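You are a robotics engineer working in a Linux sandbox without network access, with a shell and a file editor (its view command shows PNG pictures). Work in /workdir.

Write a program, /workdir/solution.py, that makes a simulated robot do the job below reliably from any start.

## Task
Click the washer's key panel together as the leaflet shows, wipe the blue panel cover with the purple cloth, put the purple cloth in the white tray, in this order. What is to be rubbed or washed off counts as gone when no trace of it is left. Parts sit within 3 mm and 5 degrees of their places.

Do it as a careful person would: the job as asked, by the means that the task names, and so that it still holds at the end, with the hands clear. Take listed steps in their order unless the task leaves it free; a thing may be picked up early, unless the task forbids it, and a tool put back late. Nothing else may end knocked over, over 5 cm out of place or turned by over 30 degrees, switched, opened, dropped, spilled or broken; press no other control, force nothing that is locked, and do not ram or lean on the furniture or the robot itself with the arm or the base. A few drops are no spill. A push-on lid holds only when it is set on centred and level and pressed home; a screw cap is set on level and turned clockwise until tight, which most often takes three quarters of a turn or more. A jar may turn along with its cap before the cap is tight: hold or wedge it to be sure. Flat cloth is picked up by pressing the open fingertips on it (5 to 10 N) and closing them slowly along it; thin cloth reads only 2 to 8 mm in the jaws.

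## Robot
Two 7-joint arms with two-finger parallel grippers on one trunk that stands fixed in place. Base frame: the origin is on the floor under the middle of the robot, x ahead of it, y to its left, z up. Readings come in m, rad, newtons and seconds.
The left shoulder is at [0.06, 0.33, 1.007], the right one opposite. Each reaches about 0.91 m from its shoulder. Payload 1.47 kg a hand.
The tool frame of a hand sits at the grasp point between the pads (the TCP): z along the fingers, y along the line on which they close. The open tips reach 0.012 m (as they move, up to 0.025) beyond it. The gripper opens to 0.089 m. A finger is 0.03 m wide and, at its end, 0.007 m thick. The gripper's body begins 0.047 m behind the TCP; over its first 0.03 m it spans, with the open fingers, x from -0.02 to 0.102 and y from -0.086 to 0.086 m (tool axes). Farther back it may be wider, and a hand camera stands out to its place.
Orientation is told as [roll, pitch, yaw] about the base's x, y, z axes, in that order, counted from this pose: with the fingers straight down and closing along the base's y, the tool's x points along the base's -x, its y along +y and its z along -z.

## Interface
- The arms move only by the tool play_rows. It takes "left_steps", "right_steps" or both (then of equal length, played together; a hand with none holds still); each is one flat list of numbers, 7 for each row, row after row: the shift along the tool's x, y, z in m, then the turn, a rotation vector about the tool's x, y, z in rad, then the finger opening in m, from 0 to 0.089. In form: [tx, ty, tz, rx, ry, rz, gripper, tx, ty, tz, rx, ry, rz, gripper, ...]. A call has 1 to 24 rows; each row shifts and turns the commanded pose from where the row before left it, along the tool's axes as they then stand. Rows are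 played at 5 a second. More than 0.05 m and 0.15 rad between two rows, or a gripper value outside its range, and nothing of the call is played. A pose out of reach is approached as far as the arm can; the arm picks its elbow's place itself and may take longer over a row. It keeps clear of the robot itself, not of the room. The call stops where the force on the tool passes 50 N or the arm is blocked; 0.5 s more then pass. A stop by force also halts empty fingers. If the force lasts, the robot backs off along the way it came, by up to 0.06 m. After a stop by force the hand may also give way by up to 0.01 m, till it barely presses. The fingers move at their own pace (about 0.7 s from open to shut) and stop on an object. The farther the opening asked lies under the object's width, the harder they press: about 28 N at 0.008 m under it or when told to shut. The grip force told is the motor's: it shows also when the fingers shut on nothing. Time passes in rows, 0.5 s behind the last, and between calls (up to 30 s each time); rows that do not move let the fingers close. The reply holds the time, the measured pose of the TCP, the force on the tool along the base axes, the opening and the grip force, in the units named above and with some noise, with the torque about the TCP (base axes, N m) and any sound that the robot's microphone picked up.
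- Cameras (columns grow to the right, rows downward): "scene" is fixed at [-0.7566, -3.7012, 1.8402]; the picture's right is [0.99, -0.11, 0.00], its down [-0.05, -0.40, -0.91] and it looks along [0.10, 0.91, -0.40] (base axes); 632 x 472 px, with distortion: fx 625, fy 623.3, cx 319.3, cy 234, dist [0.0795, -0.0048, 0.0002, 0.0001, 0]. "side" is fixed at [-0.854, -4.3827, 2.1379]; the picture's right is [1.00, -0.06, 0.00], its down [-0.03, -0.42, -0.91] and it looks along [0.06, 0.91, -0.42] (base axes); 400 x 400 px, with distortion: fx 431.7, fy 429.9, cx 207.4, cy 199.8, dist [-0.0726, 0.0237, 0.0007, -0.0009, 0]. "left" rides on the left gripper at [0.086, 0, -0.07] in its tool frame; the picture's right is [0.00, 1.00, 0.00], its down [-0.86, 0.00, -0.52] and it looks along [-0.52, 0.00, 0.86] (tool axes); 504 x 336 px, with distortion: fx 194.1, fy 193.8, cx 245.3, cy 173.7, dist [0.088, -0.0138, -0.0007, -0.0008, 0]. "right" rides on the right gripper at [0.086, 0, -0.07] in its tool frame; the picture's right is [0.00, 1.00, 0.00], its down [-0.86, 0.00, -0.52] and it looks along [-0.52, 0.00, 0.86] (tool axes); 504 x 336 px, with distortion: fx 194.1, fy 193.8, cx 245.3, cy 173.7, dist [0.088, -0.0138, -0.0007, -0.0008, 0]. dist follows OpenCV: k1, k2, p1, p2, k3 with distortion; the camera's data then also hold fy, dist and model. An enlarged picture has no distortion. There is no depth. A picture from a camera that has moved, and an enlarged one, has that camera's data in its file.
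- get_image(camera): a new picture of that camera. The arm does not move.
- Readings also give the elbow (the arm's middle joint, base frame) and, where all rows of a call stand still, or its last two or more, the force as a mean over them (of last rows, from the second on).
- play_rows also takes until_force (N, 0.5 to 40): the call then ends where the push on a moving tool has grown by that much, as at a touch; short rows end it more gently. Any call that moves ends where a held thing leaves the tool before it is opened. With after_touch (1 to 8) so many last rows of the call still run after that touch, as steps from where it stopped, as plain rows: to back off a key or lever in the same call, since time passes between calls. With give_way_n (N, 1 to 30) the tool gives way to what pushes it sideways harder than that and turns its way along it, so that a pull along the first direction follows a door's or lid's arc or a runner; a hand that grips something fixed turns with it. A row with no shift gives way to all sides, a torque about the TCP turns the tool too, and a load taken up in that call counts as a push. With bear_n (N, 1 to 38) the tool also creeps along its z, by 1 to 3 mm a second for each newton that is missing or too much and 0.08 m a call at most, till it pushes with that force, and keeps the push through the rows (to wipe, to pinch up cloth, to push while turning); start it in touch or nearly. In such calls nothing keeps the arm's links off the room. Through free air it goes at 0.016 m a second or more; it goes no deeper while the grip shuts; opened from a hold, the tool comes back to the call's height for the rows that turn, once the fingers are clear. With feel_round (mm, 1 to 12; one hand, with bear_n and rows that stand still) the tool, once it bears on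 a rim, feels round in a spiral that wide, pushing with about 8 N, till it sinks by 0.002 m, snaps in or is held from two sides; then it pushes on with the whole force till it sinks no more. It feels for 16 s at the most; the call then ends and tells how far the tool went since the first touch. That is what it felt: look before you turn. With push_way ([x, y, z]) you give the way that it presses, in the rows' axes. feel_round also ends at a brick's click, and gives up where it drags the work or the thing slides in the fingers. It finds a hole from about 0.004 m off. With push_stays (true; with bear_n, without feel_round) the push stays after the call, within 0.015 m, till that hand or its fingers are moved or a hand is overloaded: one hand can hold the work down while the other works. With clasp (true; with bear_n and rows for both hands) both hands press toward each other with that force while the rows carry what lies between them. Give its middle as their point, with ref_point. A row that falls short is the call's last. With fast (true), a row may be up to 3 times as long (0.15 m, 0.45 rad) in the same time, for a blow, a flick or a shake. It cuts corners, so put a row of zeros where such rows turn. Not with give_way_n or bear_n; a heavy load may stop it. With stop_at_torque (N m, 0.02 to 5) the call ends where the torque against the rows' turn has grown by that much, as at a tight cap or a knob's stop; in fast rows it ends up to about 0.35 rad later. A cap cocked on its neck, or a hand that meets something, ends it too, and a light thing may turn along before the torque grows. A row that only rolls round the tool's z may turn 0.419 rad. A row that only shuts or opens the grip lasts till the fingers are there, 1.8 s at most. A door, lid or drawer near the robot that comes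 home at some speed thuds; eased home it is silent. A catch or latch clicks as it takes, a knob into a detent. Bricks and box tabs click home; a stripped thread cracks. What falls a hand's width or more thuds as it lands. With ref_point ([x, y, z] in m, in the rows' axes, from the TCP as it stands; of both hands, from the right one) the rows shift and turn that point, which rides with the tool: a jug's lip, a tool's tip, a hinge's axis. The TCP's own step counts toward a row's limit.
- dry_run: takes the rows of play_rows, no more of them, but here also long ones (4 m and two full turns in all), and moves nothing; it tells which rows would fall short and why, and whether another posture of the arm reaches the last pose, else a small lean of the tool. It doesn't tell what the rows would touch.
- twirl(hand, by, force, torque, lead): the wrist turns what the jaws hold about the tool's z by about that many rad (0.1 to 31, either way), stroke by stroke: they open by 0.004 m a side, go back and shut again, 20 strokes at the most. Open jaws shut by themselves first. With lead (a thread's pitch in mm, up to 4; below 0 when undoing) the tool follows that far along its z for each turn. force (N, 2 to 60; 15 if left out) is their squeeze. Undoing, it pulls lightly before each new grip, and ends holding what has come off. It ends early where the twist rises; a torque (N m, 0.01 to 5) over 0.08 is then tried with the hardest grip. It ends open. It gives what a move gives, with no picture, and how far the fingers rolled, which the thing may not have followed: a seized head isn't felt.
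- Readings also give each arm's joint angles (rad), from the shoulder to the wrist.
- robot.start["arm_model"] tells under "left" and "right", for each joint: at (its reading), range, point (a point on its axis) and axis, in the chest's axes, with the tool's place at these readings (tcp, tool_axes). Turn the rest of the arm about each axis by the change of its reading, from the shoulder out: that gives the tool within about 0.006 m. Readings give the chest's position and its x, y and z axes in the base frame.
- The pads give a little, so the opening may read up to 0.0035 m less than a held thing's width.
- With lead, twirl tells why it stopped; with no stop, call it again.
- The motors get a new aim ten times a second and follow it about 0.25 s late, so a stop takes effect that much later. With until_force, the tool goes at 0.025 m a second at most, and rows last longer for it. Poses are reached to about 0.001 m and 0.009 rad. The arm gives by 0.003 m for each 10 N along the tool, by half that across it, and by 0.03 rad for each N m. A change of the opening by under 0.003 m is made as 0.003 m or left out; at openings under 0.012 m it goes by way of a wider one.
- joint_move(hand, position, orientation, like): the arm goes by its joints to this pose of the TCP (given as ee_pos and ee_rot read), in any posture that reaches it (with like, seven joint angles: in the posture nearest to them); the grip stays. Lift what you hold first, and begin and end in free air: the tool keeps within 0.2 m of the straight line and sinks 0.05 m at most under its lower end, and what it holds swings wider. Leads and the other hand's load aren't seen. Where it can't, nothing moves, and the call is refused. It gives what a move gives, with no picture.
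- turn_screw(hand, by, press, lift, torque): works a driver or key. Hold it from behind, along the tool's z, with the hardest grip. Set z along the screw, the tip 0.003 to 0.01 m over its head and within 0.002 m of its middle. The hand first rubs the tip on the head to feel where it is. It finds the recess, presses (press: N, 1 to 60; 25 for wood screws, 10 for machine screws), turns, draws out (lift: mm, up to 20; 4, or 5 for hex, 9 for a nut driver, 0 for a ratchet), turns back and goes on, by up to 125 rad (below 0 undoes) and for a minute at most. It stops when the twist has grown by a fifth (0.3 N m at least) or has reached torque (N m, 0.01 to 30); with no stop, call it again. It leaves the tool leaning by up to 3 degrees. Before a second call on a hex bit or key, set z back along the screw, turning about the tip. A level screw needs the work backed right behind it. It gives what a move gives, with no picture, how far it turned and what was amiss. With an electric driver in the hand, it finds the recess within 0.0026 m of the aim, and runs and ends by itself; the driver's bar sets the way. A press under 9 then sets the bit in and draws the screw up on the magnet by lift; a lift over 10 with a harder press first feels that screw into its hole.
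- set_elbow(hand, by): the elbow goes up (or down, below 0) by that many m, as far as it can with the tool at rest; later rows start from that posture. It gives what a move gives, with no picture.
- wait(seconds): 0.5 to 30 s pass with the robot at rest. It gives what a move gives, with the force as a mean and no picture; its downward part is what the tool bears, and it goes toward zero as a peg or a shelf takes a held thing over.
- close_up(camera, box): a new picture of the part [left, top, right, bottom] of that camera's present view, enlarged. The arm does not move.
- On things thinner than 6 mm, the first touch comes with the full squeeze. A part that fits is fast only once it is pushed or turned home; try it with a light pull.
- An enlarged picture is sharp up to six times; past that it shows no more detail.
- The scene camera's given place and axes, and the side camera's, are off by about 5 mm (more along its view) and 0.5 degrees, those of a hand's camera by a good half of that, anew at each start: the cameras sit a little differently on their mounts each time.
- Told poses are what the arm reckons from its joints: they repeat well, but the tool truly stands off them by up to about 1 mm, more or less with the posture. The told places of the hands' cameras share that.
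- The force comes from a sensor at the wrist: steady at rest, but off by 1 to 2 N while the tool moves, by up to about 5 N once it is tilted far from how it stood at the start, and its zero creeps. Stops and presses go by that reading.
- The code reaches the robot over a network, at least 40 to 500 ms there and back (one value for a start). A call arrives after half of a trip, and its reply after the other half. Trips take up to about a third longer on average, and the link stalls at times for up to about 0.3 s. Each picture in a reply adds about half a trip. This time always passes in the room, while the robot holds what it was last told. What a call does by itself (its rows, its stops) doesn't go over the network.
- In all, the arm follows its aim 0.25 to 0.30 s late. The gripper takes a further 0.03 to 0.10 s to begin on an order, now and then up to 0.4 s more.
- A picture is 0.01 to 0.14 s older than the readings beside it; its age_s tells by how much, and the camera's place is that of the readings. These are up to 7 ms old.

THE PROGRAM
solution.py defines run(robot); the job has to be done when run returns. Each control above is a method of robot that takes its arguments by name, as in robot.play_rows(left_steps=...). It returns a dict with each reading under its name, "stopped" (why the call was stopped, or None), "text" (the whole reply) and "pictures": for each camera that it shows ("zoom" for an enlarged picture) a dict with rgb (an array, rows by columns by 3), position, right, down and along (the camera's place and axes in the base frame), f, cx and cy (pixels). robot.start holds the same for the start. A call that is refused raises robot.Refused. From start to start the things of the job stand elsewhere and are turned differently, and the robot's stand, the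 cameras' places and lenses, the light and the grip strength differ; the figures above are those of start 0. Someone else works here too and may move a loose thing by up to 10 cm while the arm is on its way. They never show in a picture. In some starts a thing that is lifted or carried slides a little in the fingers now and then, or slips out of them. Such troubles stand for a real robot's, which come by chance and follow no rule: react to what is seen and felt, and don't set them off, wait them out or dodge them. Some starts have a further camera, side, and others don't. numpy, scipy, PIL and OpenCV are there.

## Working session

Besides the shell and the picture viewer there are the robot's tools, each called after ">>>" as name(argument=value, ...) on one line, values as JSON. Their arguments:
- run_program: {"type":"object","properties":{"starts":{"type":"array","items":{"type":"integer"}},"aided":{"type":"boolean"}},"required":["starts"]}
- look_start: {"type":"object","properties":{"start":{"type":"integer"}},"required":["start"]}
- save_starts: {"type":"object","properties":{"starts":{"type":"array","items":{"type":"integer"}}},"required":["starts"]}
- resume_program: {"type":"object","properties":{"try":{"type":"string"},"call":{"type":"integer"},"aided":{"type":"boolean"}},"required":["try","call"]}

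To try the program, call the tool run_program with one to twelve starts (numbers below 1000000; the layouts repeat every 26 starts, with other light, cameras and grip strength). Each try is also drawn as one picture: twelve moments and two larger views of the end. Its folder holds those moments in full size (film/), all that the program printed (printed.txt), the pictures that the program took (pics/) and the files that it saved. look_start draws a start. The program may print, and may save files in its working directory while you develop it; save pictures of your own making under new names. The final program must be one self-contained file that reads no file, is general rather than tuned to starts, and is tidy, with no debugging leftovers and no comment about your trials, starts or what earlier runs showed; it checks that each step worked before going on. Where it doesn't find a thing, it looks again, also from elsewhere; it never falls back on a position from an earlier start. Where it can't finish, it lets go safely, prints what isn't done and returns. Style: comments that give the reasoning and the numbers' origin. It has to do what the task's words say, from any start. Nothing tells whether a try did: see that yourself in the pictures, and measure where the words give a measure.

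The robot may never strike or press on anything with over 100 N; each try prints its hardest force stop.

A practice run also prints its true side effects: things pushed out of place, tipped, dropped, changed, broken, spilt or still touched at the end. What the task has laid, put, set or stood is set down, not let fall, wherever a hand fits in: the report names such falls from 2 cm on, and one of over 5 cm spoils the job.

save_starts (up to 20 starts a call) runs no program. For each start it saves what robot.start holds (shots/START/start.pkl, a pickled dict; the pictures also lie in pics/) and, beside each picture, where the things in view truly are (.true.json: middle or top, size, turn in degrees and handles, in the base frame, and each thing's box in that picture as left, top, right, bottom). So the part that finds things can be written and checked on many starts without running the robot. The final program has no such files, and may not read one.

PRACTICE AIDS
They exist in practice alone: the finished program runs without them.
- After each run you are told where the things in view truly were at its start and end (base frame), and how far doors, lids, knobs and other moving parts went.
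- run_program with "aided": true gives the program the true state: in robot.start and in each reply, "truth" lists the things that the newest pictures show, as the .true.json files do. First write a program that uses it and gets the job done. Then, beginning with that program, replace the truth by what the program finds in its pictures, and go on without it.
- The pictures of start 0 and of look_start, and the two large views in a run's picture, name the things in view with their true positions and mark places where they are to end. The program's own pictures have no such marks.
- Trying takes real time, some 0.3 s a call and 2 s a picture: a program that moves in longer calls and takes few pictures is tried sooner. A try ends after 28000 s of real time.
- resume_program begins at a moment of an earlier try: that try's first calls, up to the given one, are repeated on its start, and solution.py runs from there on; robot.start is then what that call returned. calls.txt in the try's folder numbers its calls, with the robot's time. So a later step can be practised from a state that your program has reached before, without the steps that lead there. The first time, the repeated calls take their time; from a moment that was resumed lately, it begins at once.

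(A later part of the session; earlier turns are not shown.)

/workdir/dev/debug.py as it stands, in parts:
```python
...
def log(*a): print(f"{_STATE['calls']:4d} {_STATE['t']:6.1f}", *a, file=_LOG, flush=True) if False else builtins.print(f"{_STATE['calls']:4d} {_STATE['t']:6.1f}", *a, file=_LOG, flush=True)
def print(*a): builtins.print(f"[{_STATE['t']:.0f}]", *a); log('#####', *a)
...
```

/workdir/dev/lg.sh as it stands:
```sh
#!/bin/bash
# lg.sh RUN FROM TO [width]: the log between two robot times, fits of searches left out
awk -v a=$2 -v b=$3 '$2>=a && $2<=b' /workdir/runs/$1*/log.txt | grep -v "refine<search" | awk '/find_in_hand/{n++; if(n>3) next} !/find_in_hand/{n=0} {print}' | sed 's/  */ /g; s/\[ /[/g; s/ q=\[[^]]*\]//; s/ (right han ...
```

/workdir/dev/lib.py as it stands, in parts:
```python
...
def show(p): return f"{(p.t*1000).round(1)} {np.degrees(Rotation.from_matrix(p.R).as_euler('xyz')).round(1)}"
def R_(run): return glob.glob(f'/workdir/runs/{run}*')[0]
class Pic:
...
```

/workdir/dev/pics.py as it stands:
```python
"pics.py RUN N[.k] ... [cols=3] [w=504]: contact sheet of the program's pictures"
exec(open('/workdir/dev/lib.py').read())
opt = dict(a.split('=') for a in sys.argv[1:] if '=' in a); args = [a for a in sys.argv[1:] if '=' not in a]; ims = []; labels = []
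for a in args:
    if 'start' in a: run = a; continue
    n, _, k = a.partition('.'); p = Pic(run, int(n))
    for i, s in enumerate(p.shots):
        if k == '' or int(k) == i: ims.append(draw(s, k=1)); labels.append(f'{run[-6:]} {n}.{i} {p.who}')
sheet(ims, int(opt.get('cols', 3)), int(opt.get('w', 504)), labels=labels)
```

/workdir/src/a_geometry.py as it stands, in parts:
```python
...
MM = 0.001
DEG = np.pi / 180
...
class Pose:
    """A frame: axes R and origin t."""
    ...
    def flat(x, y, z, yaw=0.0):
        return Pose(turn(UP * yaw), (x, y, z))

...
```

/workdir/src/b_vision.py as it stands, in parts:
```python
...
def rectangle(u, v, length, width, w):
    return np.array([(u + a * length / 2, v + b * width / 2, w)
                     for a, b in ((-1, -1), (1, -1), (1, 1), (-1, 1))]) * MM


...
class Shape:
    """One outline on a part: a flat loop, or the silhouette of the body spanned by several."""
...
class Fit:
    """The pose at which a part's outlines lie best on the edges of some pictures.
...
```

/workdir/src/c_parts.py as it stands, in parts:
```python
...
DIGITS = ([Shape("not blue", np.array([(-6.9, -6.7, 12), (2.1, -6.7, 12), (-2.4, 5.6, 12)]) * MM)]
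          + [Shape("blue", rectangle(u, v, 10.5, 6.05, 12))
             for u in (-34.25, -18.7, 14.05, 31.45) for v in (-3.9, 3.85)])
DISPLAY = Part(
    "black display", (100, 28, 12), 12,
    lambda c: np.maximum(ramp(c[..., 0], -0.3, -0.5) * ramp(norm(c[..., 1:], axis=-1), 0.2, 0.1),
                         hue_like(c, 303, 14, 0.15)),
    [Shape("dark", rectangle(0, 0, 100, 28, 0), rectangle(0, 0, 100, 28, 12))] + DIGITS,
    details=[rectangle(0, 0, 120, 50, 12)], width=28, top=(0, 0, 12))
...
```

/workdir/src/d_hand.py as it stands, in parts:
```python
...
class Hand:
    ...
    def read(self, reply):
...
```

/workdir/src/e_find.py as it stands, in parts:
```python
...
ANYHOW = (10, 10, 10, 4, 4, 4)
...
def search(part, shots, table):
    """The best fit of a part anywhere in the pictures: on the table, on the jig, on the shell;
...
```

>>> run_program(starts=[46,50,52,53,54,55], aided=true)

```text
start 46: the program ran to its end; ended at 1105 s after 454 calls; force stops 0; side effects: none; picture: runs/033_start46/film.png
truly, at the start (base frame, m): green circuit board middle [0.667, 0.104, 0.747], turned -94.0 degrees; black display block middle [0.736, -0.306, 0.746], turned -57.0 degrees; blue panel cover middle [0.562, 0.107, 0.747], turned -95.0 degrees; silver key cap middle [0.647, -0.162, 0.75], turned -163.0 degrees; silver key cap middle [0.656, -0.123, 0.75], turned -180.0 degrees; silver key cap middle [0.575, -0.339, 0.75], turned -157.0 degrees; silver key cap middle [0.611, -0.276, 0.75], turned 164.0 degrees; red key cap middle [0.564, -0.171, 0.75], turned -178.0 degrees; green key cap middle [0.661, -0.291, 0.75], turned 162.0 degrees; purple cloth middle [0.62, 0.382, 0.743], its own corners [[0.53, 0.426, 0.742],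 [0.531, 0.425, 0.745], [0.71, 0.421, 0.745], [0.709, 0.424, 0.742]], 56% lying open; panel tray top [0.86, 0.385, 0.744], turned -90.0 degrees; beige panel shell middle [0.76, 0.05, 0.764], turned -90.0 degrees
truly, at the end (base frame, m): green circuit board middle [0.759, 0.049, 0.767], turned -90.0 degrees; black display block middle [0.759, 0.155, 0.77], turned -90.0 degrees; blue panel cover middle [0.562, 0.107, 0.747], turned -95.0 degrees; silver key cap middle [0.647, -0.162, 0.75], turned -163.0 degrees; silver key cap middle [0.656, -0.123, 0.75], turned -180.0 degrees; silver key cap middle [0.575, -0.339, 0.75], turned -157.0 degrees; silver key cap middle [0.611, -0.276, 0.75], turned 164.0 degrees; red key cap middle [0.564, -0.171, 0.75], turned -178.0 degrees; green key cap middle [0.661, -0.291, 0.75], turned 162.0 degrees; purple cloth middle [0.62, 0.382, 0.743], its own corners [[0.53, 0.426, 0.742], [0.531, 0.425, 0.745], [0.71, 0.421, 0.745], [0.709, 0.424, 0.742]], 56% lying open; beige panel shell middle [0.759, 0.05, 0.764], turned -90.0 degrees; white tray middle [0.86, 0.385, 0.755], turned -90.0 degrees; leaflet middle [0.954, -0.064, 0.873], turned -105.0 degrees
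[125] Done: the board on its pins
[245]   the display lay beside its header and had to be slid on
[316]   the display lay beside its header and had to be slid on
[410]   the display lay beside its header and had to be slid on
[484]   the display lay beside its header and had to be slid on
[516]   the display lay beside its header and had to be slid on
[559]   the display lay beside its header and had to be slid on
[604]   the display lay beside its header and had to be slid on
[656]   the display lay beside its header and had to be slid on
[803]   the display lay beside its header and had to be slid on
[930]   the display lay beside its header and had to be slid on
[1016]   the display lay beside its header and had to be slid on
[1104]   the display lay beside its header and had to be slid on
[1105] Giving up: 12 tries have failed. Not done: the display on its header, the cover on the shell, the silver cap in hole 1, the silver cap in hole 2, the silver cap in hole 3, the silver cap in hole 4, the red cap in hole 5, the green cap in hole 6, the check of the caps, the cover wiped, the cloth in the tray.

start 50: the program ran to its end; ended at 1529 s after 569 calls; force stops 0; side effects: none; picture: runs/033_start50/film.png
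truly, at the start (base frame, m): green circuit board middle [0.656, 0.029, 0.747], turned -90.0 degrees; black display block middle [0.742, -0.298, 0.746], turned -110.0 degrees; blue panel cover middle [0.592, 0.101, 0.747], turned -90.0 degrees; silver key cap middle [0.63, -0.264, 0.75], turned 168.0 degrees; silver key cap middle [0.537, -0.127, 0.75], turned -163.0 degrees; silver key cap middle [0.589, -0.309, 0.75], turned 158.0 degrees; silver key cap middle [0.551, -0.208, 0.75], turned -165.0 degrees; red key cap middle [0.614, -0.216, 0.75], turned -178.0 degrees; green key cap middle [0.676, -0.189, 0.75], turned 158.0 degrees; purple cloth middle [0.62, 0.382, 0.743], its own corners [[0.53, 0.426, 0.742], [0.531, 0.425, 0.745], [0.71, 0.421, 0.745], [0.709, 0.424, 0.742]], 56% lying open; panel tray top [0.86, 0.385, 0.744], turned -90.0 degrees; beige panel shell middle [0.76, 0.05, 0.764], turned -90.0 degrees
truly, at the end (base frame, m): green circuit board middle [0.759, 0.05, 0.767], turned -90.0 degrees; black display block middle [0.759, 0.155, 0.77], turned -90.0 degrees; blue panel cover middle [0.592, 0.101, 0.747], turned -90.0 degrees; silver key cap middle [0.63, -0.264, 0.75], turned 168.0 degrees; silver key cap middle [0.537, -0.127, 0.75], turned -163.0 degrees; silver key cap middle [0.589, -0.309, 0.75], turned 158.0 degrees; silver key cap middle [0.551, -0.208, 0.75], turned -165.0 degrees; red key cap middle [0.614, -0.216, 0.75], turned -178.0 degrees; purple cloth middle [0.62, 0.382, 0.743], its own corners [[0.53, 0.426, 0.742], [0.531, 0.425, 0.745], [0.71, 0.421, 0.745], [0.709, 0.424, 0.742]], 56% lying open; beige panel shell middle [0.759, 0.05, 0.764], turned -90.0 degrees; leaflet middle [0.961, 0.015, 0.873], turned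 -92.0 degrees; white tray middle [0.86, 0.385, 0.755], turned -90.0 degrees
[96] Done: the board on its pins
[527]   the display lay beside its header and had to be slid on
[586]   the display lay beside its header and had to be slid on
[668]   the display lay beside its header and had to be slid on
[831]   the display lay beside its header and had to be slid on
[914]   the display lay beside its header and had to be slid on
[1002]   the display lay beside its header and had to be slid on
[1035]   the display lay beside its header and had to be slid on
[1239]   the display lay beside its header and had to be slid on
[1324]   the display lay beside its header and had to be slid on
[1368]   the display lay beside its header and had to be slid on
[1462]   the display lay beside its header and had to be slid on
[1527]   the display lay beside its header and had to be slid on
[1529] Giving up: 12 tries have failed. Not done: the display on its header, the cover on the shell, the silver cap in hole 1, the silver cap in hole 2, the silver cap in hole 3, the silver cap in hole 4, the red cap in hole 5, the green cap in hole 6, the check of the caps, the cover wiped, the cloth in the tray.

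start 52: the program ran to its end; ended at 6341 s after 1686 calls; force stops 0; side effects: none; picture: runs/033_start52/film.png
truly, at the start (base frame, m): green circuit board middle [0.65, 0.036, 0.747], turned -90.0 degrees; black display block middle [0.75, -0.283, 0.746], turned -55.0 degrees; blue panel cover middle [0.563, 0.092, 0.747], turned -85.0 degrees; silver key cap middle [0.556, -0.198, 0.75], turned -162.0 degrees; silver key cap middle [0.704, -0.192, 0.75], turned -167.0 degrees; silver key cap middle [0.62, -0.25, 0.75], turned -166.0 degrees; silver key cap middle [0.575, -0.249, 0.75], turned -175.0 degrees; red key cap middle [0.644, -0.185, 0.75], turned 168.0 degrees; green key cap middle [0.645, -0.314, 0.75], turned 165.0 degrees; purple cloth middle [0.62, 0.382, 0.743], its own corners [[0.53, 0.426, 0.742], [0.531, 0.425, 0.745], [0.71, 0.421, 0.745], [0.709, 0.424, 0.742]], 56% lying open; panel tray top [0.86, 0.385, 0.744], turned -90.0 degrees; teal t-shirt middle [0.771, -0.689, 0.742], its own corners (two of the hem, then the upper outer ends) [[0.565, -0.887, 0.742], [0.518, -0.557, 0.742], [0.85, -0.424, 0.743], [0.92, -0.923, 0.743]], the middle of its top edge [0.972, -0.661, 0.742], 100% lying open
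truly, at the end (base frame, m): green circuit board middle [0.76, 0.05, 0.767], turned -90.0 degrees; black display block middle [0.76, 0.154, 0.77], turned -90.0 degrees; blue panel cover middle [0.563, 0.092, 0.747], turned -85.0 degrees; silver key cap middle [0.556, -0.198, 0.75], turned -162.0 degrees; silver key cap middle [0.62, -0.25, 0.75], turned -166.0 degrees; silver key cap middle [0.575, -0.249, 0.75], turned -175.0 degrees; red key cap middle [0.644, -0.185, 0.75], turned 168.0 degrees; green key cap middle [0.645, -0.314, 0.75], turned 165.0 degrees; purple cloth middle [0.62, 0.382, 0.743], its own corners [[0.53, 0.426, 0.742], [0.531, 0.425, 0.745], [0.71, 0.421, 0.745], [0.709, 0.424, 0.742]], 56% lying open; beige panel shell middle [0.76, 0.05, 0.764], turned -90.0 degrees; white tray middle [0.86, 0.385, 0.755], turned -90.0 degrees; leaflet middle [0.967, -0.079, 0.873], turned -79.0 degrees
[124] Done: the board on its pins
[694]   the black display is not to be found within the left hand's reach
[1241]   the black display is not to be found within the left hand's reach
[1813]   the black display is not to be found within the left hand's reach
[1884]   the black display is not to be found within the right hand's reach
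[2380]   the black display is not to be found within the left hand's reach
[2885]   the black display is not to be found within the left hand's reach
[3449]   the black display is not to be found within the left hand's reach
[4006]   the black display is not to be found within the left hand's reach
[4589]   the black display is not to be found within the left hand's reach
[5193]   the black display is not to be found within the left hand's reach
[5780]   the black display is not to be found within the left hand's reach
[6341]   the black display is not to be found within the left hand's reach
[6341] Giving up: 12 tries have failed. Not done: the display on its header, the cover on the shell, the silver cap in hole 1, the silver cap in hole 2, the silver cap in hole 3, the silver cap in hole 4, the red cap in hole 5, the green cap in hole 6, the check of the caps, the cover wiped, the cloth in the tray.

start 53: the program ran to its end; ended at 1073 s after 477 calls; force stops 0; side effects: none; picture: runs/033_start53/film.png
truly, at the start (base frame, m): green circuit board middle [0.668, 0.113, 0.747], turned -87.0 degrees; black display block middle [0.76, -0.252, 0.746], turned -126.0 degrees; blue panel cover middle [0.572, 0.05, 0.747], turned -86.0 degrees; silver key cap middle [0.624, -0.27, 0.75], turned 175.0 degrees; silver key cap middle [0.661, -0.128, 0.75], turned 178.0 degrees; silver key cap middle [0.546, -0.228, 0.75], turned -179.0 degrees; silver key cap middle [0.671, -0.169, 0.75], turned -159.0 degrees; red key cap middle [0.649, -0.215, 0.75], turned 168.0 degrees; green key cap middle [0.558, -0.283, 0.75], turned 152.0 degrees; purple cloth middle [0.62, 0.382, 0.743], its own corners [[0.53, 0.426, 0.742], [0.531, 0.425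, 0.745], [0.71, 0.421, 0.745], [0.709, 0.424, 0.742]], 56% lying open; panel tray top [0.86, 0.385, 0.744], turned -90.0 degrees
truly, at the end (base frame, m): green circuit board middle [0.759, 0.049, 0.767], turned -90.0 degrees; black display block middle [0.759, 0.155, 0.77], turned -90.0 degrees; blue panel cover middle [0.572, 0.05, 0.747], turned -86.0 degrees; silver key cap middle [0.624, -0.27, 0.75], turned 175.0 degrees; silver key cap middle [0.661, -0.128, 0.75], turned 178.0 degrees; silver key cap middle [0.546, -0.228, 0.75], turned -179.0 degrees; silver key cap middle [0.671, -0.169, 0.75], turned -159.0 degrees; red key cap middle [0.649, -0.215, 0.75], turned 168.0 degrees; green key cap middle [0.558, -0.283, 0.75], turned 152.0 degrees; purple cloth middle [0.62, 0.382, 0.743], its own corners [[0.53, 0.426, 0.742], [0.531, 0.425, 0.745], [0.71, 0.421, 0.745], [0.709, 0.424, 0.742]], 56% lying open; panel tray top [0.86, 0.385, 0.744], turned -90.0 degrees; beige panel shell middle [0.759, 0.049, 0.764], turned -90.0 degrees; white tray middle [0.86, 0.385, 0.755], turned -90.0 degrees; leaflet middle [0.995, -0.064, 0.873], turned -101.0 degrees
[102] Done: the board on its pins
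[231]   the display lay beside its header and had to be slid on
[262]   the display lay beside its header and had to be slid on
[428]   the display lay beside its header and had to be slid on
[492]   the display lay beside its header and had to be slid on
[638]   the display lay beside its header and had to be slid on
[722]   the display lay beside its header and had to be slid on
[776]   the display lay beside its header and had to be slid on
[830]   the display lay beside its header and had to be slid on
[907]   the display lay beside its header and had to be slid on
[982]   the display lay beside its header and had to be slid on
[1018]   the display lay beside its header and had to be slid on
[1072]   the display lay beside its header and had to be slid on
[1073] Giving up: 12 tries have failed. Not done: the display on its header, the cover on the shell, the silver cap in hole 1, the silver cap in hole 2, the silver cap in hole 3, the silver cap in hole 4, the red cap in hole 5, the green cap in hole 6, the check of the caps, the cover wiped, the cloth in the tray.

start 54: the program ran to its end; ended at 6073 s after 1709 calls; force stops 0; side effects: none; picture: runs/033_start54/film.png
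truly, at the start (base frame, m): green circuit board middle [0.658, 0.001, 0.747], turned -88.0 degrees; black display block middle [0.753, -0.304, 0.746], turned -58.0 degrees; blue panel cover middle [0.569, 0.02, 0.747], turned -95.0 degrees; silver key cap middle [0.539, -0.256, 0.75], turned 156.0 degrees; silver key cap middle [0.667, -0.215, 0.75], turned 176.0 degrees; silver key cap middle [0.617, -0.344, 0.75], turned 173.0 degrees; silver key cap middle [0.632, -0.257, 0.75], turned -160.0 degrees; red key cap middle [0.714, -0.188, 0.75], turned 161.0 degrees; green key cap middle [0.684, -0.294, 0.75], turned 178.0 degrees; purple cloth middle [0.62, 0.382, 0.743], its own corners [[0.53, 0.426, 0.742], [0.531, 0.425, 0.745], [0.71, 0.421, 0.745], [0.709, 0.424, 0.742]], 56% lying open; panel tray top [0.86, 0.385, 0.744], turned -90.0 degrees; teal t-shirt middle [0.771, -0.689, 0.742], its own corners (two of the hem, then the upper outer ends) [[0.565, -0.887, 0.742], [0.518, -0.557, 0.742], [0.85, -0.424, 0.743], [0.92, -0.923, 0.743]], the middle of its top edge [0.972, -0.661, 0.742], 100% lying open
truly, at the end (base frame, m): green circuit board middle [0.761, 0.049, 0.767], turned -90.0 degrees; black display block middle [0.761, 0.154, 0.77], turned -90.0 degrees; blue panel cover middle [0.569, 0.02, 0.747], turned -95.0 degrees; silver key cap middle [0.539, -0.256, 0.75], turned 156.0 degrees; silver key cap middle [0.667, -0.215, 0.75], turned 176.0 degrees; silver key cap middle [0.617, -0.344, 0.75], turned 173.0 degrees; silver key cap middle [0.632, -0.257, 0.75], turned -160.0 degrees; red key cap middle [0.714, -0.188, 0.75], turned 161.0 degrees; green key cap middle [0.684, -0.294, 0.75], turned 178.0 degrees; purple cloth middle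 [0.62, 0.382, 0.743], its own corners [[0.53, 0.426, 0.742], [0.531, 0.425, 0.745], [0.71, 0.421, 0.745], [0.709, 0.424, 0.742]], 56% lying open; panel tray top [0.86, 0.385, 0.744], turned -90.0 degrees; beige panel shell middle [0.76, 0.05, 0.764], turned -90.0 degrees; white tray middle [0.86, 0.385, 0.755], turned -90.0 degrees; leaflet middle [0.998, -0.054, 0.873], turned -92.0 degrees
[153] Done: the board on its pins
[702]   the black display is not to be found within the left hand's reach
[1168]   the black display is not to be found within the left hand's reach
[1651]   the black display is not to be found within the left hand's reach
[2108]   the black display is not to be found within the left hand's reach
[2570]   the black display is not to be found within the left hand's reach
[3022]   the black display is not to be found within the left hand's reach
[3485]   the black display is not to be found within the left hand's reach
[3979]   the black display is not to be found within the left hand's reach
[4539]   the black display is not to be found within the left hand's reach
[5044]   the black display is not to be found within the left hand's reach
[5549]   the black display is not to be found within the left hand's reach
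[6072]   the black display is not to be found within the left hand's reach
[6072] Giving up: 12 tries have failed. Not done: the display on its header, the cover on the shell, the silver cap in hole 1, the silver cap in hole 2, the silver cap in hole 3, the silver cap in hole 4, the red cap in hole 5, the green cap in hole 6, the check of the caps, the cover wiped, the cloth in the tray.

start 55: the program ran to its end; ended at 566 s after 348 calls; force stops 0; side effects: none; picture: runs/033_start55/film.png
truly, at the start (base frame, m): green circuit board middle [0.666, 0.073, 0.747], turned -90.0 degrees; black display block middle [0.77, -0.253, 0.746], turned -94.0 degrees; blue panel cover middle [0.58, 0.052, 0.747], turned -89.0 degrees; silver key cap middle [0.605, -0.253, 0.75], turned -168.0 degrees; silver key cap middle [0.666, -0.156, 0.75], turned -158.0 degrees; silver key cap middle [0.571, -0.328, 0.75], turned -163.0 degrees; silver key cap middle [0.644, -0.271, 0.75], turned -172.0 degrees; red key cap middle [0.699, -0.245, 0.75], turned 154.0 degrees; green key cap middle [0.607, -0.207, 0.75], turned -153.0 degrees; purple cloth middle [0.62, 0.382, 0.743], its own corners [[0.53, 0.426, 0.742], [0.531, 0.425, 0.745], [0.71, 0.421, 0.745], [0.709, 0.424, 0.742]], 56% lying open; panel tray top [0.86, 0.385, 0.744], turned -90.0 degrees; teal t-shirt middle [0.771, -0.689, 0.742], its own corners (two of the hem, then the upper outer ends) [[0.565, -0.887, 0.742], [0.518, -0.557, 0.742], [0.85, -0.424, 0.743], [0.92, -0.923, 0.743]], the middle of its top edge [0.972, -0.661, 0.742], 100% lying open
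truly, at the end (base frame, m): green circuit board middle [0.759, 0.049, 0.767], turned -90.0 degrees; black display block middle [0.759, 0.155, 0.77], turned -90.0 degrees; blue panel cover middle [0.58, 0.052, 0.747], turned -89.0 degrees; silver key cap middle [0.605, -0.253, 0.75], turned -168.0 degrees; silver key cap middle [0.571, -0.328, 0.75], turned -163.0 degrees; silver key cap middle [0.644, -0.271, 0.75], turned -172.0 degrees; green key cap middle [0.607, -0.207, 0.75], turned -153.0 degrees; purple cloth middle [0.62, 0.382, 0.743], its own corners [[0.53, 0.426, 0.742], [0.531, 0.425, 0.745], [0.71, 0.421, 0.745], [0.709, 0.424, 0.742]], 56% lying open; beige panel shell middle [0.759, 0.049, 0.764], turned -90.0 degrees; white tray middle [0.86, 0.385, 0.755], turned -90.0 degrees; leaflet middle [0.966, -0.067, 0.873], turned -79.0 degrees
[94] Done: the board on its pins
[201]   the display lay beside its header and had to be slid on
[231]   the display lay beside its header and had to be slid on
[261]   the display lay beside its header and had to be slid on
[291]   the display lay beside its header and had to be slid on
[321]   the display lay beside its header and had to be slid on
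[359]   the display lay beside its header and had to be slid on
[402]   the display lay beside its header and had to be slid on
[432]   the display lay beside its header and had to be slid on
[462]   the display lay beside its header and had to be slid on
[491]   the display lay beside its header and had to be slid on
[521]   the display lay beside its header and had to be slid on
[565]   the display lay beside its header and had to be slid on
[566] Giving up: 12 tries have failed. Not done: the display on its header, the cover on the shell, the silver cap in hole 1, the silver cap in hole 2, the silver cap in hole 3, the silver cap in hole 4, the red cap in hole 5, the green cap in hole 6, the check of the caps, the cover wiped, the cloth in the tray.
```

```bash
cd /workdir; dev/lg.sh 033_start55 150 232 230; echo; dev/lg.sh 033_start52 190 300 230 | grep -v "^[0-9 .]* [LR] " | head -40
```

```text
 104 150.7 L travel<find n=5 p=[669.9 64.7 836.5] a=[-90.1 20.3 0.3] d=[-0.1 0.3 0.4] gap=88.8 F=[-0.4 0.3 -0.2] e=0.30
 106 150.7 PIC 29 left find<see_display [(332, 504)]
 106 150.7 fit display refine<find [672.6 38.5 740.2] [-0.1 -0.1 -90. ] moved [1.5 2.6 -0.6] [-0.1 -0.1 0.1] share 0.84 weak 0.74 n 1463
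 106 150.7 fit display refine<find [672.6 38.5 740.1] [-0. -0.1 -90. ] moved [0. -0. 0.3] [-0. -0.1 0. ] share 0.84 weak 0.74 n 1460
 107 152.9 L take<pick_up n=5 p=[672.8 37.6 799.2] a=[-89.9 19.9 -0.1] d=[0.2 -0.3 -0.3] gap=45.2 F=[-0.1 0.5 0. ] e=0.29
 108 154.7 L touch<take n=6 p=[672.5 37.7 775.5] a=[-89.9 19.9 -0.1] d=[-0.2 -0.1 0.1] gap=45.2 F=[-0.1 0.4 0. ] e=0.29
 109 155.6 L take<pick_up n=2 p=[672.5 37.7 775.8] a=[-89.9 19.9 -0.1] d=[-0.2 -0.1 0.4] gap=45.2 F=[-0.1 0.4 -0.1] e=0.29
 110 157.4 L jaws<take n=4 p=[672.7 37.7 776. ] a=[-89.9 19.9 -0.1] d=[-0. -0.1 0.6] gap=28.1 F=[-0.2 0.2 1.1] e=0.29
 111 161.4 L carry<fit_display n=17 p=[762.9 152.9 814.1] a=[-90. 19.9 -0.1] d=[0.8 0.5 -0.6] gap=28.1 F=[0. 0.4 -0.3] e=0.31
 113 161.4 PIC 30 left lower_into_seat<fit_display [(332, 504)]
 113 161.4 fit other find_in_hand<lower_into_seat [763.9 153.7 779.3] [0.4 -0.7 -89.9] moved [0.1 0.9 0.9] [0.4 -0.7 0.1] share 0.98 weak 0.94 n 585
 114 163.4 L nudge<lower_into_seat n=6 p=[761.4 152.3 814.2] a=[-90. 19.4 -0.7] d=[-0.1 0.2 0.3] gap=28.1 F=[-0.1 0.8 -0.5] e=0.31
 116 163.4 PIC 31 left lower_into_seat<fit_display [(332, 504)]
 116 163.4 fit other find_in_hand<lower_into_seat [762. 153.1 779.6] [-0. -0.5 -90.2] moved [0.3 -0.1 0.2] [0.1 -0.4 -0.1] share 0.96 weak 0.89 n 575
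 117 166.2 L touch<lower_into_seat n=11 p=[762. 152.4 799.7] a=[-90. 19.4 -0.7] d=[0. 0. 0.] gap=28.1 F=[-0.2 0.8 1. ] e=0.31 stopped in row 10
 118 167.6 L jaws<release n=4 p=[761.7 152.4 799.5] a=[-90. 19.4 -0.8] d=[-0.3 0. -0.2] gap=28.1 F=[-0.2 0.7 0. ] e=0.31
 119 169.6 L rise<fit_display n=7 p=[761.4 152.6 805.8] a=[-90. 19.4 -0.8] d=[-0.6 0.2 -0.4] gap=28.1 F=[0.1 0.3 -0.1] e=0.31
 120 171.2 L jaws<fit_display n=4 p=[761.4 152.6 805.8] a=[-90. 19.4 -0.8] d=[-0.3 0.1 -0.2] gap=45.2 F=[-0.1 0.4 -0.3] e=0.31
 121 172.8 L travel<find n=5 p=[761.7 152.8 829.5] a=[-90. 19.4 -0.8] d=[0. 0.3 -0.3] gap=45.2 F=[-0.2 0.7 0.1] e=0.31
 122 174.3 L travel<find n=5 p=[711.6 177.4 856.9] a=[-90.3 19.9 0.2] d=[-0.7 -0.2 -0.6] gap=88.4 F=[0.2 0.7 -0.2] e=0.34
 124 174.3 PIC 32 left find<see_display [(332, 504)]
 125 176.1 L travel<find n=5 p=[762.1 177.7 857.3] a=[-90.3 19.9 0.2] d=[-0.2 0.1 -0.2] gap=88.4 F=[-0.2 0.6 -0.2] e=0.32
 127 176.1 PIC 33 left find<see_display [(332, 504)]
 127 176.1 fit display refine<find [762.9 153. 765.3] [4.8 -0.4 -90.2] moved [0.2 0.6 3.3] [4.8 -0.4 -0.1] share 0.60 weak 0.29 n 1050
 127 176.1 fit display refine<find [761.9 153. 765.4] [0. -0.4 -90.1] moved [0.1 0. 0.2] [0. -0.4 0. ] share 0.58 weak 0.19 n 1009
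 128 184.4 L travel<feel_for n=18 p=[764.2 153.5 815.2] a=[0. 30.1 0.1] d=[0.7 0.3 0.2] gap=50.4 F=[-0.2 0.5 -0.4] e=0.22
 129 185.2 L feel_for<drag n=1 p=[764.2 153.5 815.3] a=[0.1 30.1 0.1] d=[0.4 0.2 0.2] gap=50.4 F=[-0.2 0.4 -0.5] e=0.22
 130 188.6 L touch<feel_for n=22 p=[764.2 153.3 803.8] a=[0.1 30.1 0.1] d=[0. 0. 0.] gap=50.4 F=[0. 0.7 0.7] e=0.22 stopped in row 14
 131 189.8 L feel_for<drag n=3 p=[764.2 153.3 803.8] a=[0.1 30.1 0.1] d=[0. 0. 0.] gap=50.4 F=[-0.1 0.7 0.4] e=0.22
 132 191.4 L bear<drag n=5 p=[763.8 153.6 803.6] a=[0.1 30.3 0. ] d=[0.6 0. 2.8] gap=50.4 F=[0.4 0.7 3.3] e=0.22
 133 193.1 L drag<fit_display n=6 p=[768.6 152.8 803.4] a=[-0. 30.1 0. ] d=[-0.5 -1.1 2.6] gap=50.8 F=[-3.4 0.3 4.8] e=0.22
 134 198.3 L wiggle<fit_display n=23 p=[768.4 153.8 803.7] a=[0. 30.6 -0.2] d=[2.3 -0.4 5.9] gap=48.4 F=[1.4 0.6 6.1] e=0.22
 135 199.7 L wiggle<fit_display n=4 p=[768.3 153.8 803.8] a=[0. 30.6 -0.1] d=[-0.1 0. 0.1] gap=48.4 F=[0. 0.6 1.9] e=0.22
 136 201.3 L rise<fit_display n=5 p=[768.4 153.6 823. ] a=[-0. 30.4 -0.1] d=[0. -0.2 -0.7] gap=50.8 F=[-0.2 0.4 -0.2] e=0.22
 136 201.3 ##### the display lay beside its header and had to be slid on
 137 202.7 L withdraw<insist n=4 p=[768.3 153.7 830.3] a=[0. 30.4 -0.1] d=[-0.1 0. 0.5] gap=50.8 F=[-0.1 0.3 -0.4] e=0.22
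 138 206.4 L travel<measure_header n=16 p=[761.8 207.7 863.1] a=[-90.5 20.3 0. ] d=[-0.5 0.1 -0.4] gap=88.8 F=[0.2 0.6 -0.4] e=0.34
 140 206.4 PIC 34 left measure_header<fit_display [(332, 504)]
 140 206.4 fit board measure_header<fit_display [762.1 48.2 760.1] [-0.1 0. -89.9] moved [0. 0. 0.] [-0.1 0. 0.2] share 0.44 weak 0.00 n 299
 141 208.3 L travel<find n=5 p=[708.1 177.5 860.5] a=[-89.9 19.9 0. ] d=[-0.3 0.1 -0.3] gap=88.8 F=[-0.1 0.4 -0.3] e=0.35
 143 208.3 PIC 35 left find<see_display [(332, 504)]
 144 210.1 L travel<find n=5 p=[758.4 177.5 861. ] a=[-90. 19.9 0. ] d=[-0. 0.1 0.2] gap=88.8 F=[-0.2 0.5 -0.5] e=0.33
 146 210.1 PIC 36 left find<see_display [(332, 504)]
 146 210.1 fit display refine<find [763.1 152.8 765.1] [8.7 -0.9 -90.4] moved [0.2 4.7 1.1] [25.3 0.2 -0.3] share 0.64 weak 0.29 n 1125
 146 210.1 fit display refine<find [761.3 152.9 765.2] [0. -0.2 -90.3] moved [0.1 -0. 0.2] [0. -0.2 0.1] share 0.57 weak 0.09 n 985
 147 214.8 L travel<feel_for n=18 p=[762.7 153.4 814.8] a=[-0.3 30.2 0.2] d=[-0.3 0.4 -0.2] gap=50.0 F=[0.1 0.2 -0.5] e=0.22
 148 215.6 L feel_for<drag n=1 p=[762.8 153.4 814.9] a=[-0.3 30.2 0.2] d=[-0.1 0.2 -0. ] gap=50.0 F=[0.1 0.1 -0.4] e=0.22
 149 218.8 L touch<feel_for n=22 p=[763.6 153. 803.9] a=[-0.3 30.2 0.1] d=[0. 0. 0.] gap=50.0 F=[0. 0.4 0.2] e=0.22 stopped in row 13
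 150 220.0 L feel_for<drag n=3 p=[763.6 153. 803.9] a=[-0.3 30.2 0.2] d=[0. 0. 0.] gap=50.0 F=[0.1 0.5 -0.1] e=0.22
 151 221.6 L bear<drag n=5 p=[763.3 152.9 803.7] a=[-0.2 30.2 -0.1] d=[0.9 -0.4 3.4] gap=50.0 F=[0. 0.8 4. ] e=0.22
 152 223.2 L drag<fit_display n=5 p=[761.3 153.9 803.6] a=[0.2 30.3 -0.2] d=[1.6 -0.7 3.3] gap=50.0 F=[1.9 -0.1 3.3] e=0.22
 153 228.4 L wiggle<fit_display n=23 p=[758.8 154.8 803.6] a=[0. 30.8 -0.2] d=[2.1 -0.1 6.3] gap=50.0 F=[2.9 0.8 4.6] e=0.22
 154 229.8 L wiggle<fit_display n=4 p=[758.6 154.6 803.7] a=[0. 30.8 -0.2] d=[-0.2 -0.2 0.1] gap=50.0 F=[0.2 0.3 0.4] e=0.22
 155 231.3 L rise<fit_display n=5 p=[758.4 154.9 823.7] a=[0. 30.8 -0.2] d=[-0.4 0.1 0.1] gap=50.0 F=[0. 0.5 -0.5] e=0.23
 155 231.3 ##### the display lay beside its header and had to be slid on

 113 192.9 PIC 30 left lower_into_seat<fit_display [(332, 504)]
 113 192.9 fit other find_in_hand<lower_into_seat [760.3 153.9 778.4] [0.1 0.5 -89.5] moved [0.1 0. 0.8] [0.1 0.5 0.1] share 0.81 weak 0.73 n 485
 121 204.7 PIC 31 left find<see_display [(332, 504)]
 124 206.9 PIC 32 left find<see_display [(332, 504)]
 124 206.9 fit display refine<find [762.1 153.7 764.4] [9.1 -0.4 -89.7] moved [-0.1 1.5 2.7] [9.1 -0.4 0. ] share 0.47 weak 0.10 n 813
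 124 206.9 fit display refine<find [760.2 153.9 763.9] [-0.1 0. -89.7] moved [-0. 0. -0.3] [-0.1 0. 0. ] share 0.48 weak 0.03 n 834
 127 230.6 PIC 33 left find<see_display [(332, 504)]
 130 232.7 PIC 34 left find<see_display [(332, 504)]
 130 232.7 fit display refine<find [765. 153.9 764.4] [22.4 0.7 -89.7] moved [-0. 0.5 -1.3] [2.7 0.3 -0. ] share 0.45 weak 0.19 n 789
 133 258.0 PIC 35 left find<see_display [(332, 504)]
 136 260.1 PIC 36 left find<see_display [(332, 504)]
 136 260.1 fit display refine<find [761.4 153.7 764.2] [5.5 -0.5 -89.7] moved [0. 1. 0.5] [5.5 -0.5 0.1] share 0.48 weak 0.07 n 842
 136 260.1 fit display refine<find [760.2 153.8 763.9] [-0.1 0. -89.7] moved [-0. -0. -0.3] [-0.1 0. -0. ] share 0.51 weak 0.04 n 876
 138 285.6 PIC 37 left survey<leads []
```

```bash
cd /workdir && python dev/pics.py 033_start55 32.1 33.1 033_start52 31.1 32.1 033_start54 33.1 34.1 cols=2 w=700
```

```text
(no output)
```

View /workdir/pics/a.png

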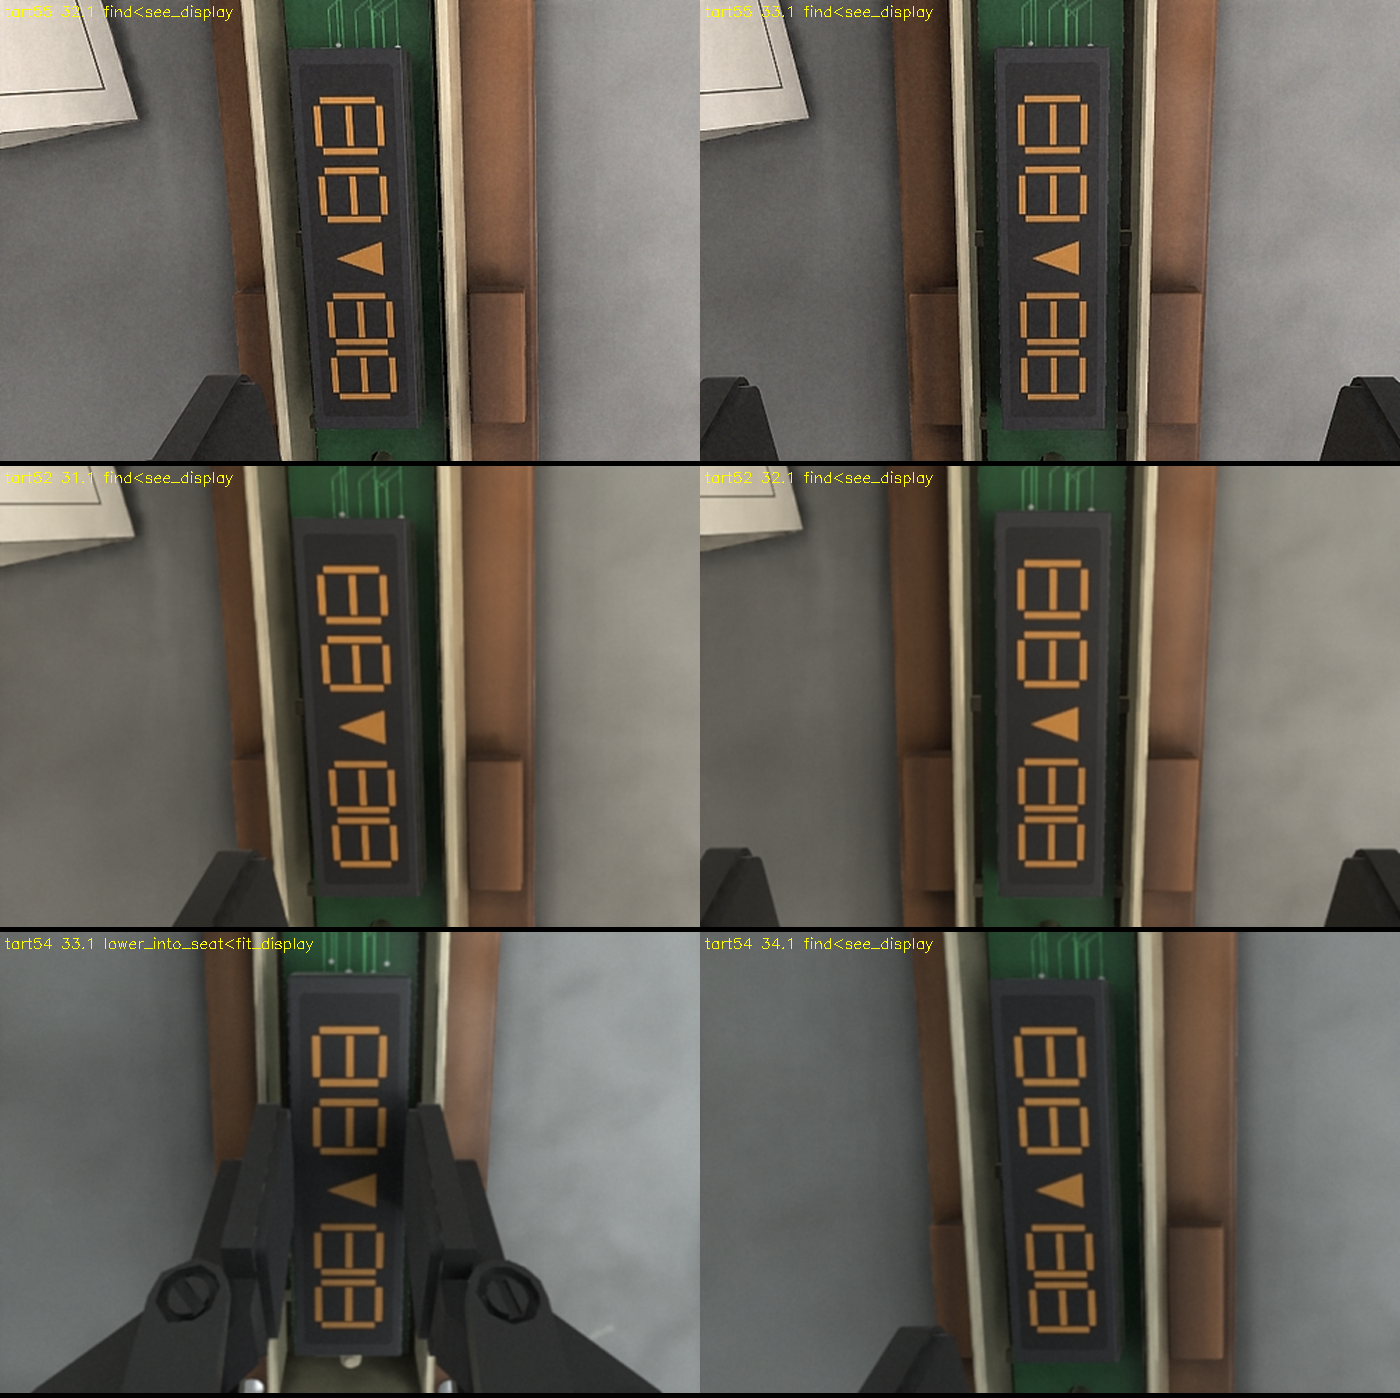

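```bash
cd /workdir && cat > dev/t20.py <<'E'
exec(open('/workdir/dev/lib.py').read())
import re
body = (rectangle(0, 0, 100, 28, 0), rectangle(0, 0, 100, 28, 12))
models = {'dark': DISPLAY.shapes, 'any': [Shape('any', *body)] + DIGITS, 'digits': DIGITS, 'top': [Shape('any', body[1])] + DIGITS}
for run in ('033_start46','033_start50','033_start52','033_start53','033_start54','033_start55'):
    L = open(R_(run)+'/log.txt').read()
    pics = [int(n) for n in re.findall(r'PIC (\d+) left find<see_display', L)]
    for a, b in list(zip(pics[::2], pics[1::2]))[:2]:
        A, B = Pic(run, a), Pic(run, b); shots = B.shots + A.shots
        m = re.search(rf'PIC {b} left.*\n.*?fit display refine<find \[([^\]]*)\] \[([^\]]*)\]', L)
        t = np.array(m.group(1).split(), float)*MM; yaw = float(m.group(2).split()[2])*DEG
        print(run, a, b)
        for k, sh in models.items():
            f = Fit(sh, Pose.flat(*t + (0.002, 0.002, -0.002), yaw), shots, ANYHOW, (8, 5, 3, 1.5, 0.8))
            print('   ', k.ljust(7), show(f.pose), f'{f.share:.2f} {f.weakest:.2f} {f.count}')
E
python dev/t20.py
```

```text
033_start46 29 30
    dark    [670.   39.4 740.5] [ -0.1  -0.4 -90. ] 0.80 0.71 1378
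    any     [670.   39.4 740.5] [ -0.1  -0.4 -90. ] 0.81 0.71 1400
    digits  [669.7  39.4 740.8] [ -1.3  -0.2 -90. ] 0.77 0.70 916
    top     [669.7  39.4 740.6] [ -1.5  -0.4 -90. ] 0.78 0.71 1339
033_start46 33 34
    dark    [763.  155.6 764.6] [  9.6  -0.4 -90. ] 0.57 0.24 997
    any     [761.  155.6 764.3] [ -0.3  -0.2 -89.9] 0.79 0.61 1360
    digits  [760.7 155.5 764.6] [ -1.4  -0.4 -89.9] 0.76 0.61 908
    top     [760.8 155.6 764.3] [ -1.4  -0.2 -89.9] 0.80 0.61 1374
033_start50 29 30
    dark    [668.6  40.7 740.5] [  0.1  -0.2 -89.7] 0.78 0.69 1356
    any     [668.6  40.7 740.6] [  0.1  -0.2 -89.7] 0.79 0.70 1373
    digits  [668.4  40.7 740.7] [ -1.   -0.1 -89.7] 0.74 0.67 891
    top     [668.3  40.7 740.7] [ -1.6  -0.2 -89.7] 0.79 0.69 1346
033_start50 32 33
    dark    [758.9 156.2 764.3] [  2.5  -0.1 -90.2] 0.54 0.09 952
    any     [758.4 156.3 764.1] [ -0.2   0.2 -90.2] 0.82 0.67 1419
    digits  [758.2 156.3 764.3] [ -0.7   0.1 -90.2] 0.77 0.72 923
    top     [758.2 156.3 764.1] [ -1.    0.2 -90.2] 0.82 0.67 1401
033_start52 28 29
    dark    [659.9  -1.  739.6] [ -0.1   0.1 -89.6] 0.73 0.61 1272
    any     [659.9  -1.  739.6] [ -0.1   0.1 -89.6] 0.75 0.61 1297
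    digits  [659.5  -1.  739.9] [ -1.5   0.1 -89.6] 0.68 0.59 819
    top     [659.6  -1.  739.8] [ -1.3   0.1 -89.6] 0.73 0.60 1246
033_start52 31 32
    dark    [764.2 154.  765.3] [ 19.8   0.8 -89.6] 0.51 0.28 897
    any     [760.2 153.9 763.7] [ -0.2   0.2 -89.7] 0.75 0.56 1299
    digits  [759.8 153.8 764. ] [ -1.9  -0.  -89.7] 0.68 0.55 818
    top     [760.1 153.9 763.8] [ -1.    0.2 -89.7] 0.73 0.53 1248
033_start53 30 31
    dark    [672.   40.6 739.8] [ -0.2  -0.2 -90.5] 0.80 0.73 1391
    any     [672.   40.6 739.8] [ -0.2  -0.2 -90.5] 0.81 0.73 1395
    digits  [672.1  40.7 740. ] [  0.1  -0.1 -90.5] 0.77 0.72 924
    top     [671.9  40.6 739.8] [ -0.9  -0.2 -90.5] 0.80 0.73 1367
033_start53 35 36
    dark    [762.8 154.9 764.4] [  4.6  -0.2 -90. ] 0.58 0.22 1010
    any     [762.  154.8 764.1] [  0.5  -0.4 -90. ] 0.79 0.66 1365
    digits  [761.7 154.8 764.5] [ -0.8  -0.4 -90. ] 0.75 0.66 896
    top     [761.5 154.9 764.2] [ -1.9  -0.3 -90. ] 0.79 0.67 1353
033_start54 30 31
    dark    [661.3   0.6 740.6] [  0.7  -0.4 -90.2] 0.72 0.58 1245
    any     [661.3   0.6 740.6] [  0.8  -0.4 -90.2] 0.72 0.58 1253
    digits  [660.6   0.5 741.1] [ -2.3  -0.5 -90.2] 0.65 0.57 772
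    top     [660.9   0.5 740.8] [ -1.1  -0.4 -90.2] 0.70 0.58 1191
033_start54 34 35
    dark    [767.6 155.5 765.1] [ 27.9   0.  -89.6] 0.45 0.27 798
    any     [761.8 155.4 764.3] [  0.2   0.2 -89.5] 0.73 0.53 1267
    digits  [761.3 155.3 764.7] [ -2.2  -0.3 -89.5] 0.67 0.57 801
    top     [761.5 155.4 764.4] [ -1.3   0.2 -89.5] 0.71 0.55 1217
033_start55 28 29
    dark    [672.6  38.5 740.2] [ -0.1  -0.2 -90. ] 0.84 0.74 1462
    any     [672.6  38.5 740.2] [ -0.1  -0.2 -90. ] 0.85 0.74 1475
    digits  [672.8  38.5 740.4] [  0.8  -0.2 -90. ] 0.83 0.73 987
    top     [672.4  38.5 740.2] [ -1.1  -0.2 -90. ] 0.85 0.75 1453
033_start55 32 33
    dark    [762.9 153.  765.3] [  4.9  -0.4 -90.2] 0.60 0.29 1048
    any     [762.1 153.1 765. ] [  0.8  -0.6 -90.1] 0.79 0.70 1374
    digits  [761.7 153.  765.4] [ -0.8  -0.6 -90.1] 0.77 0.67 918
    top     [761.5 153.1 765.1] [ -2.3  -0.5 -90.2] 0.81 0.73 1391
```

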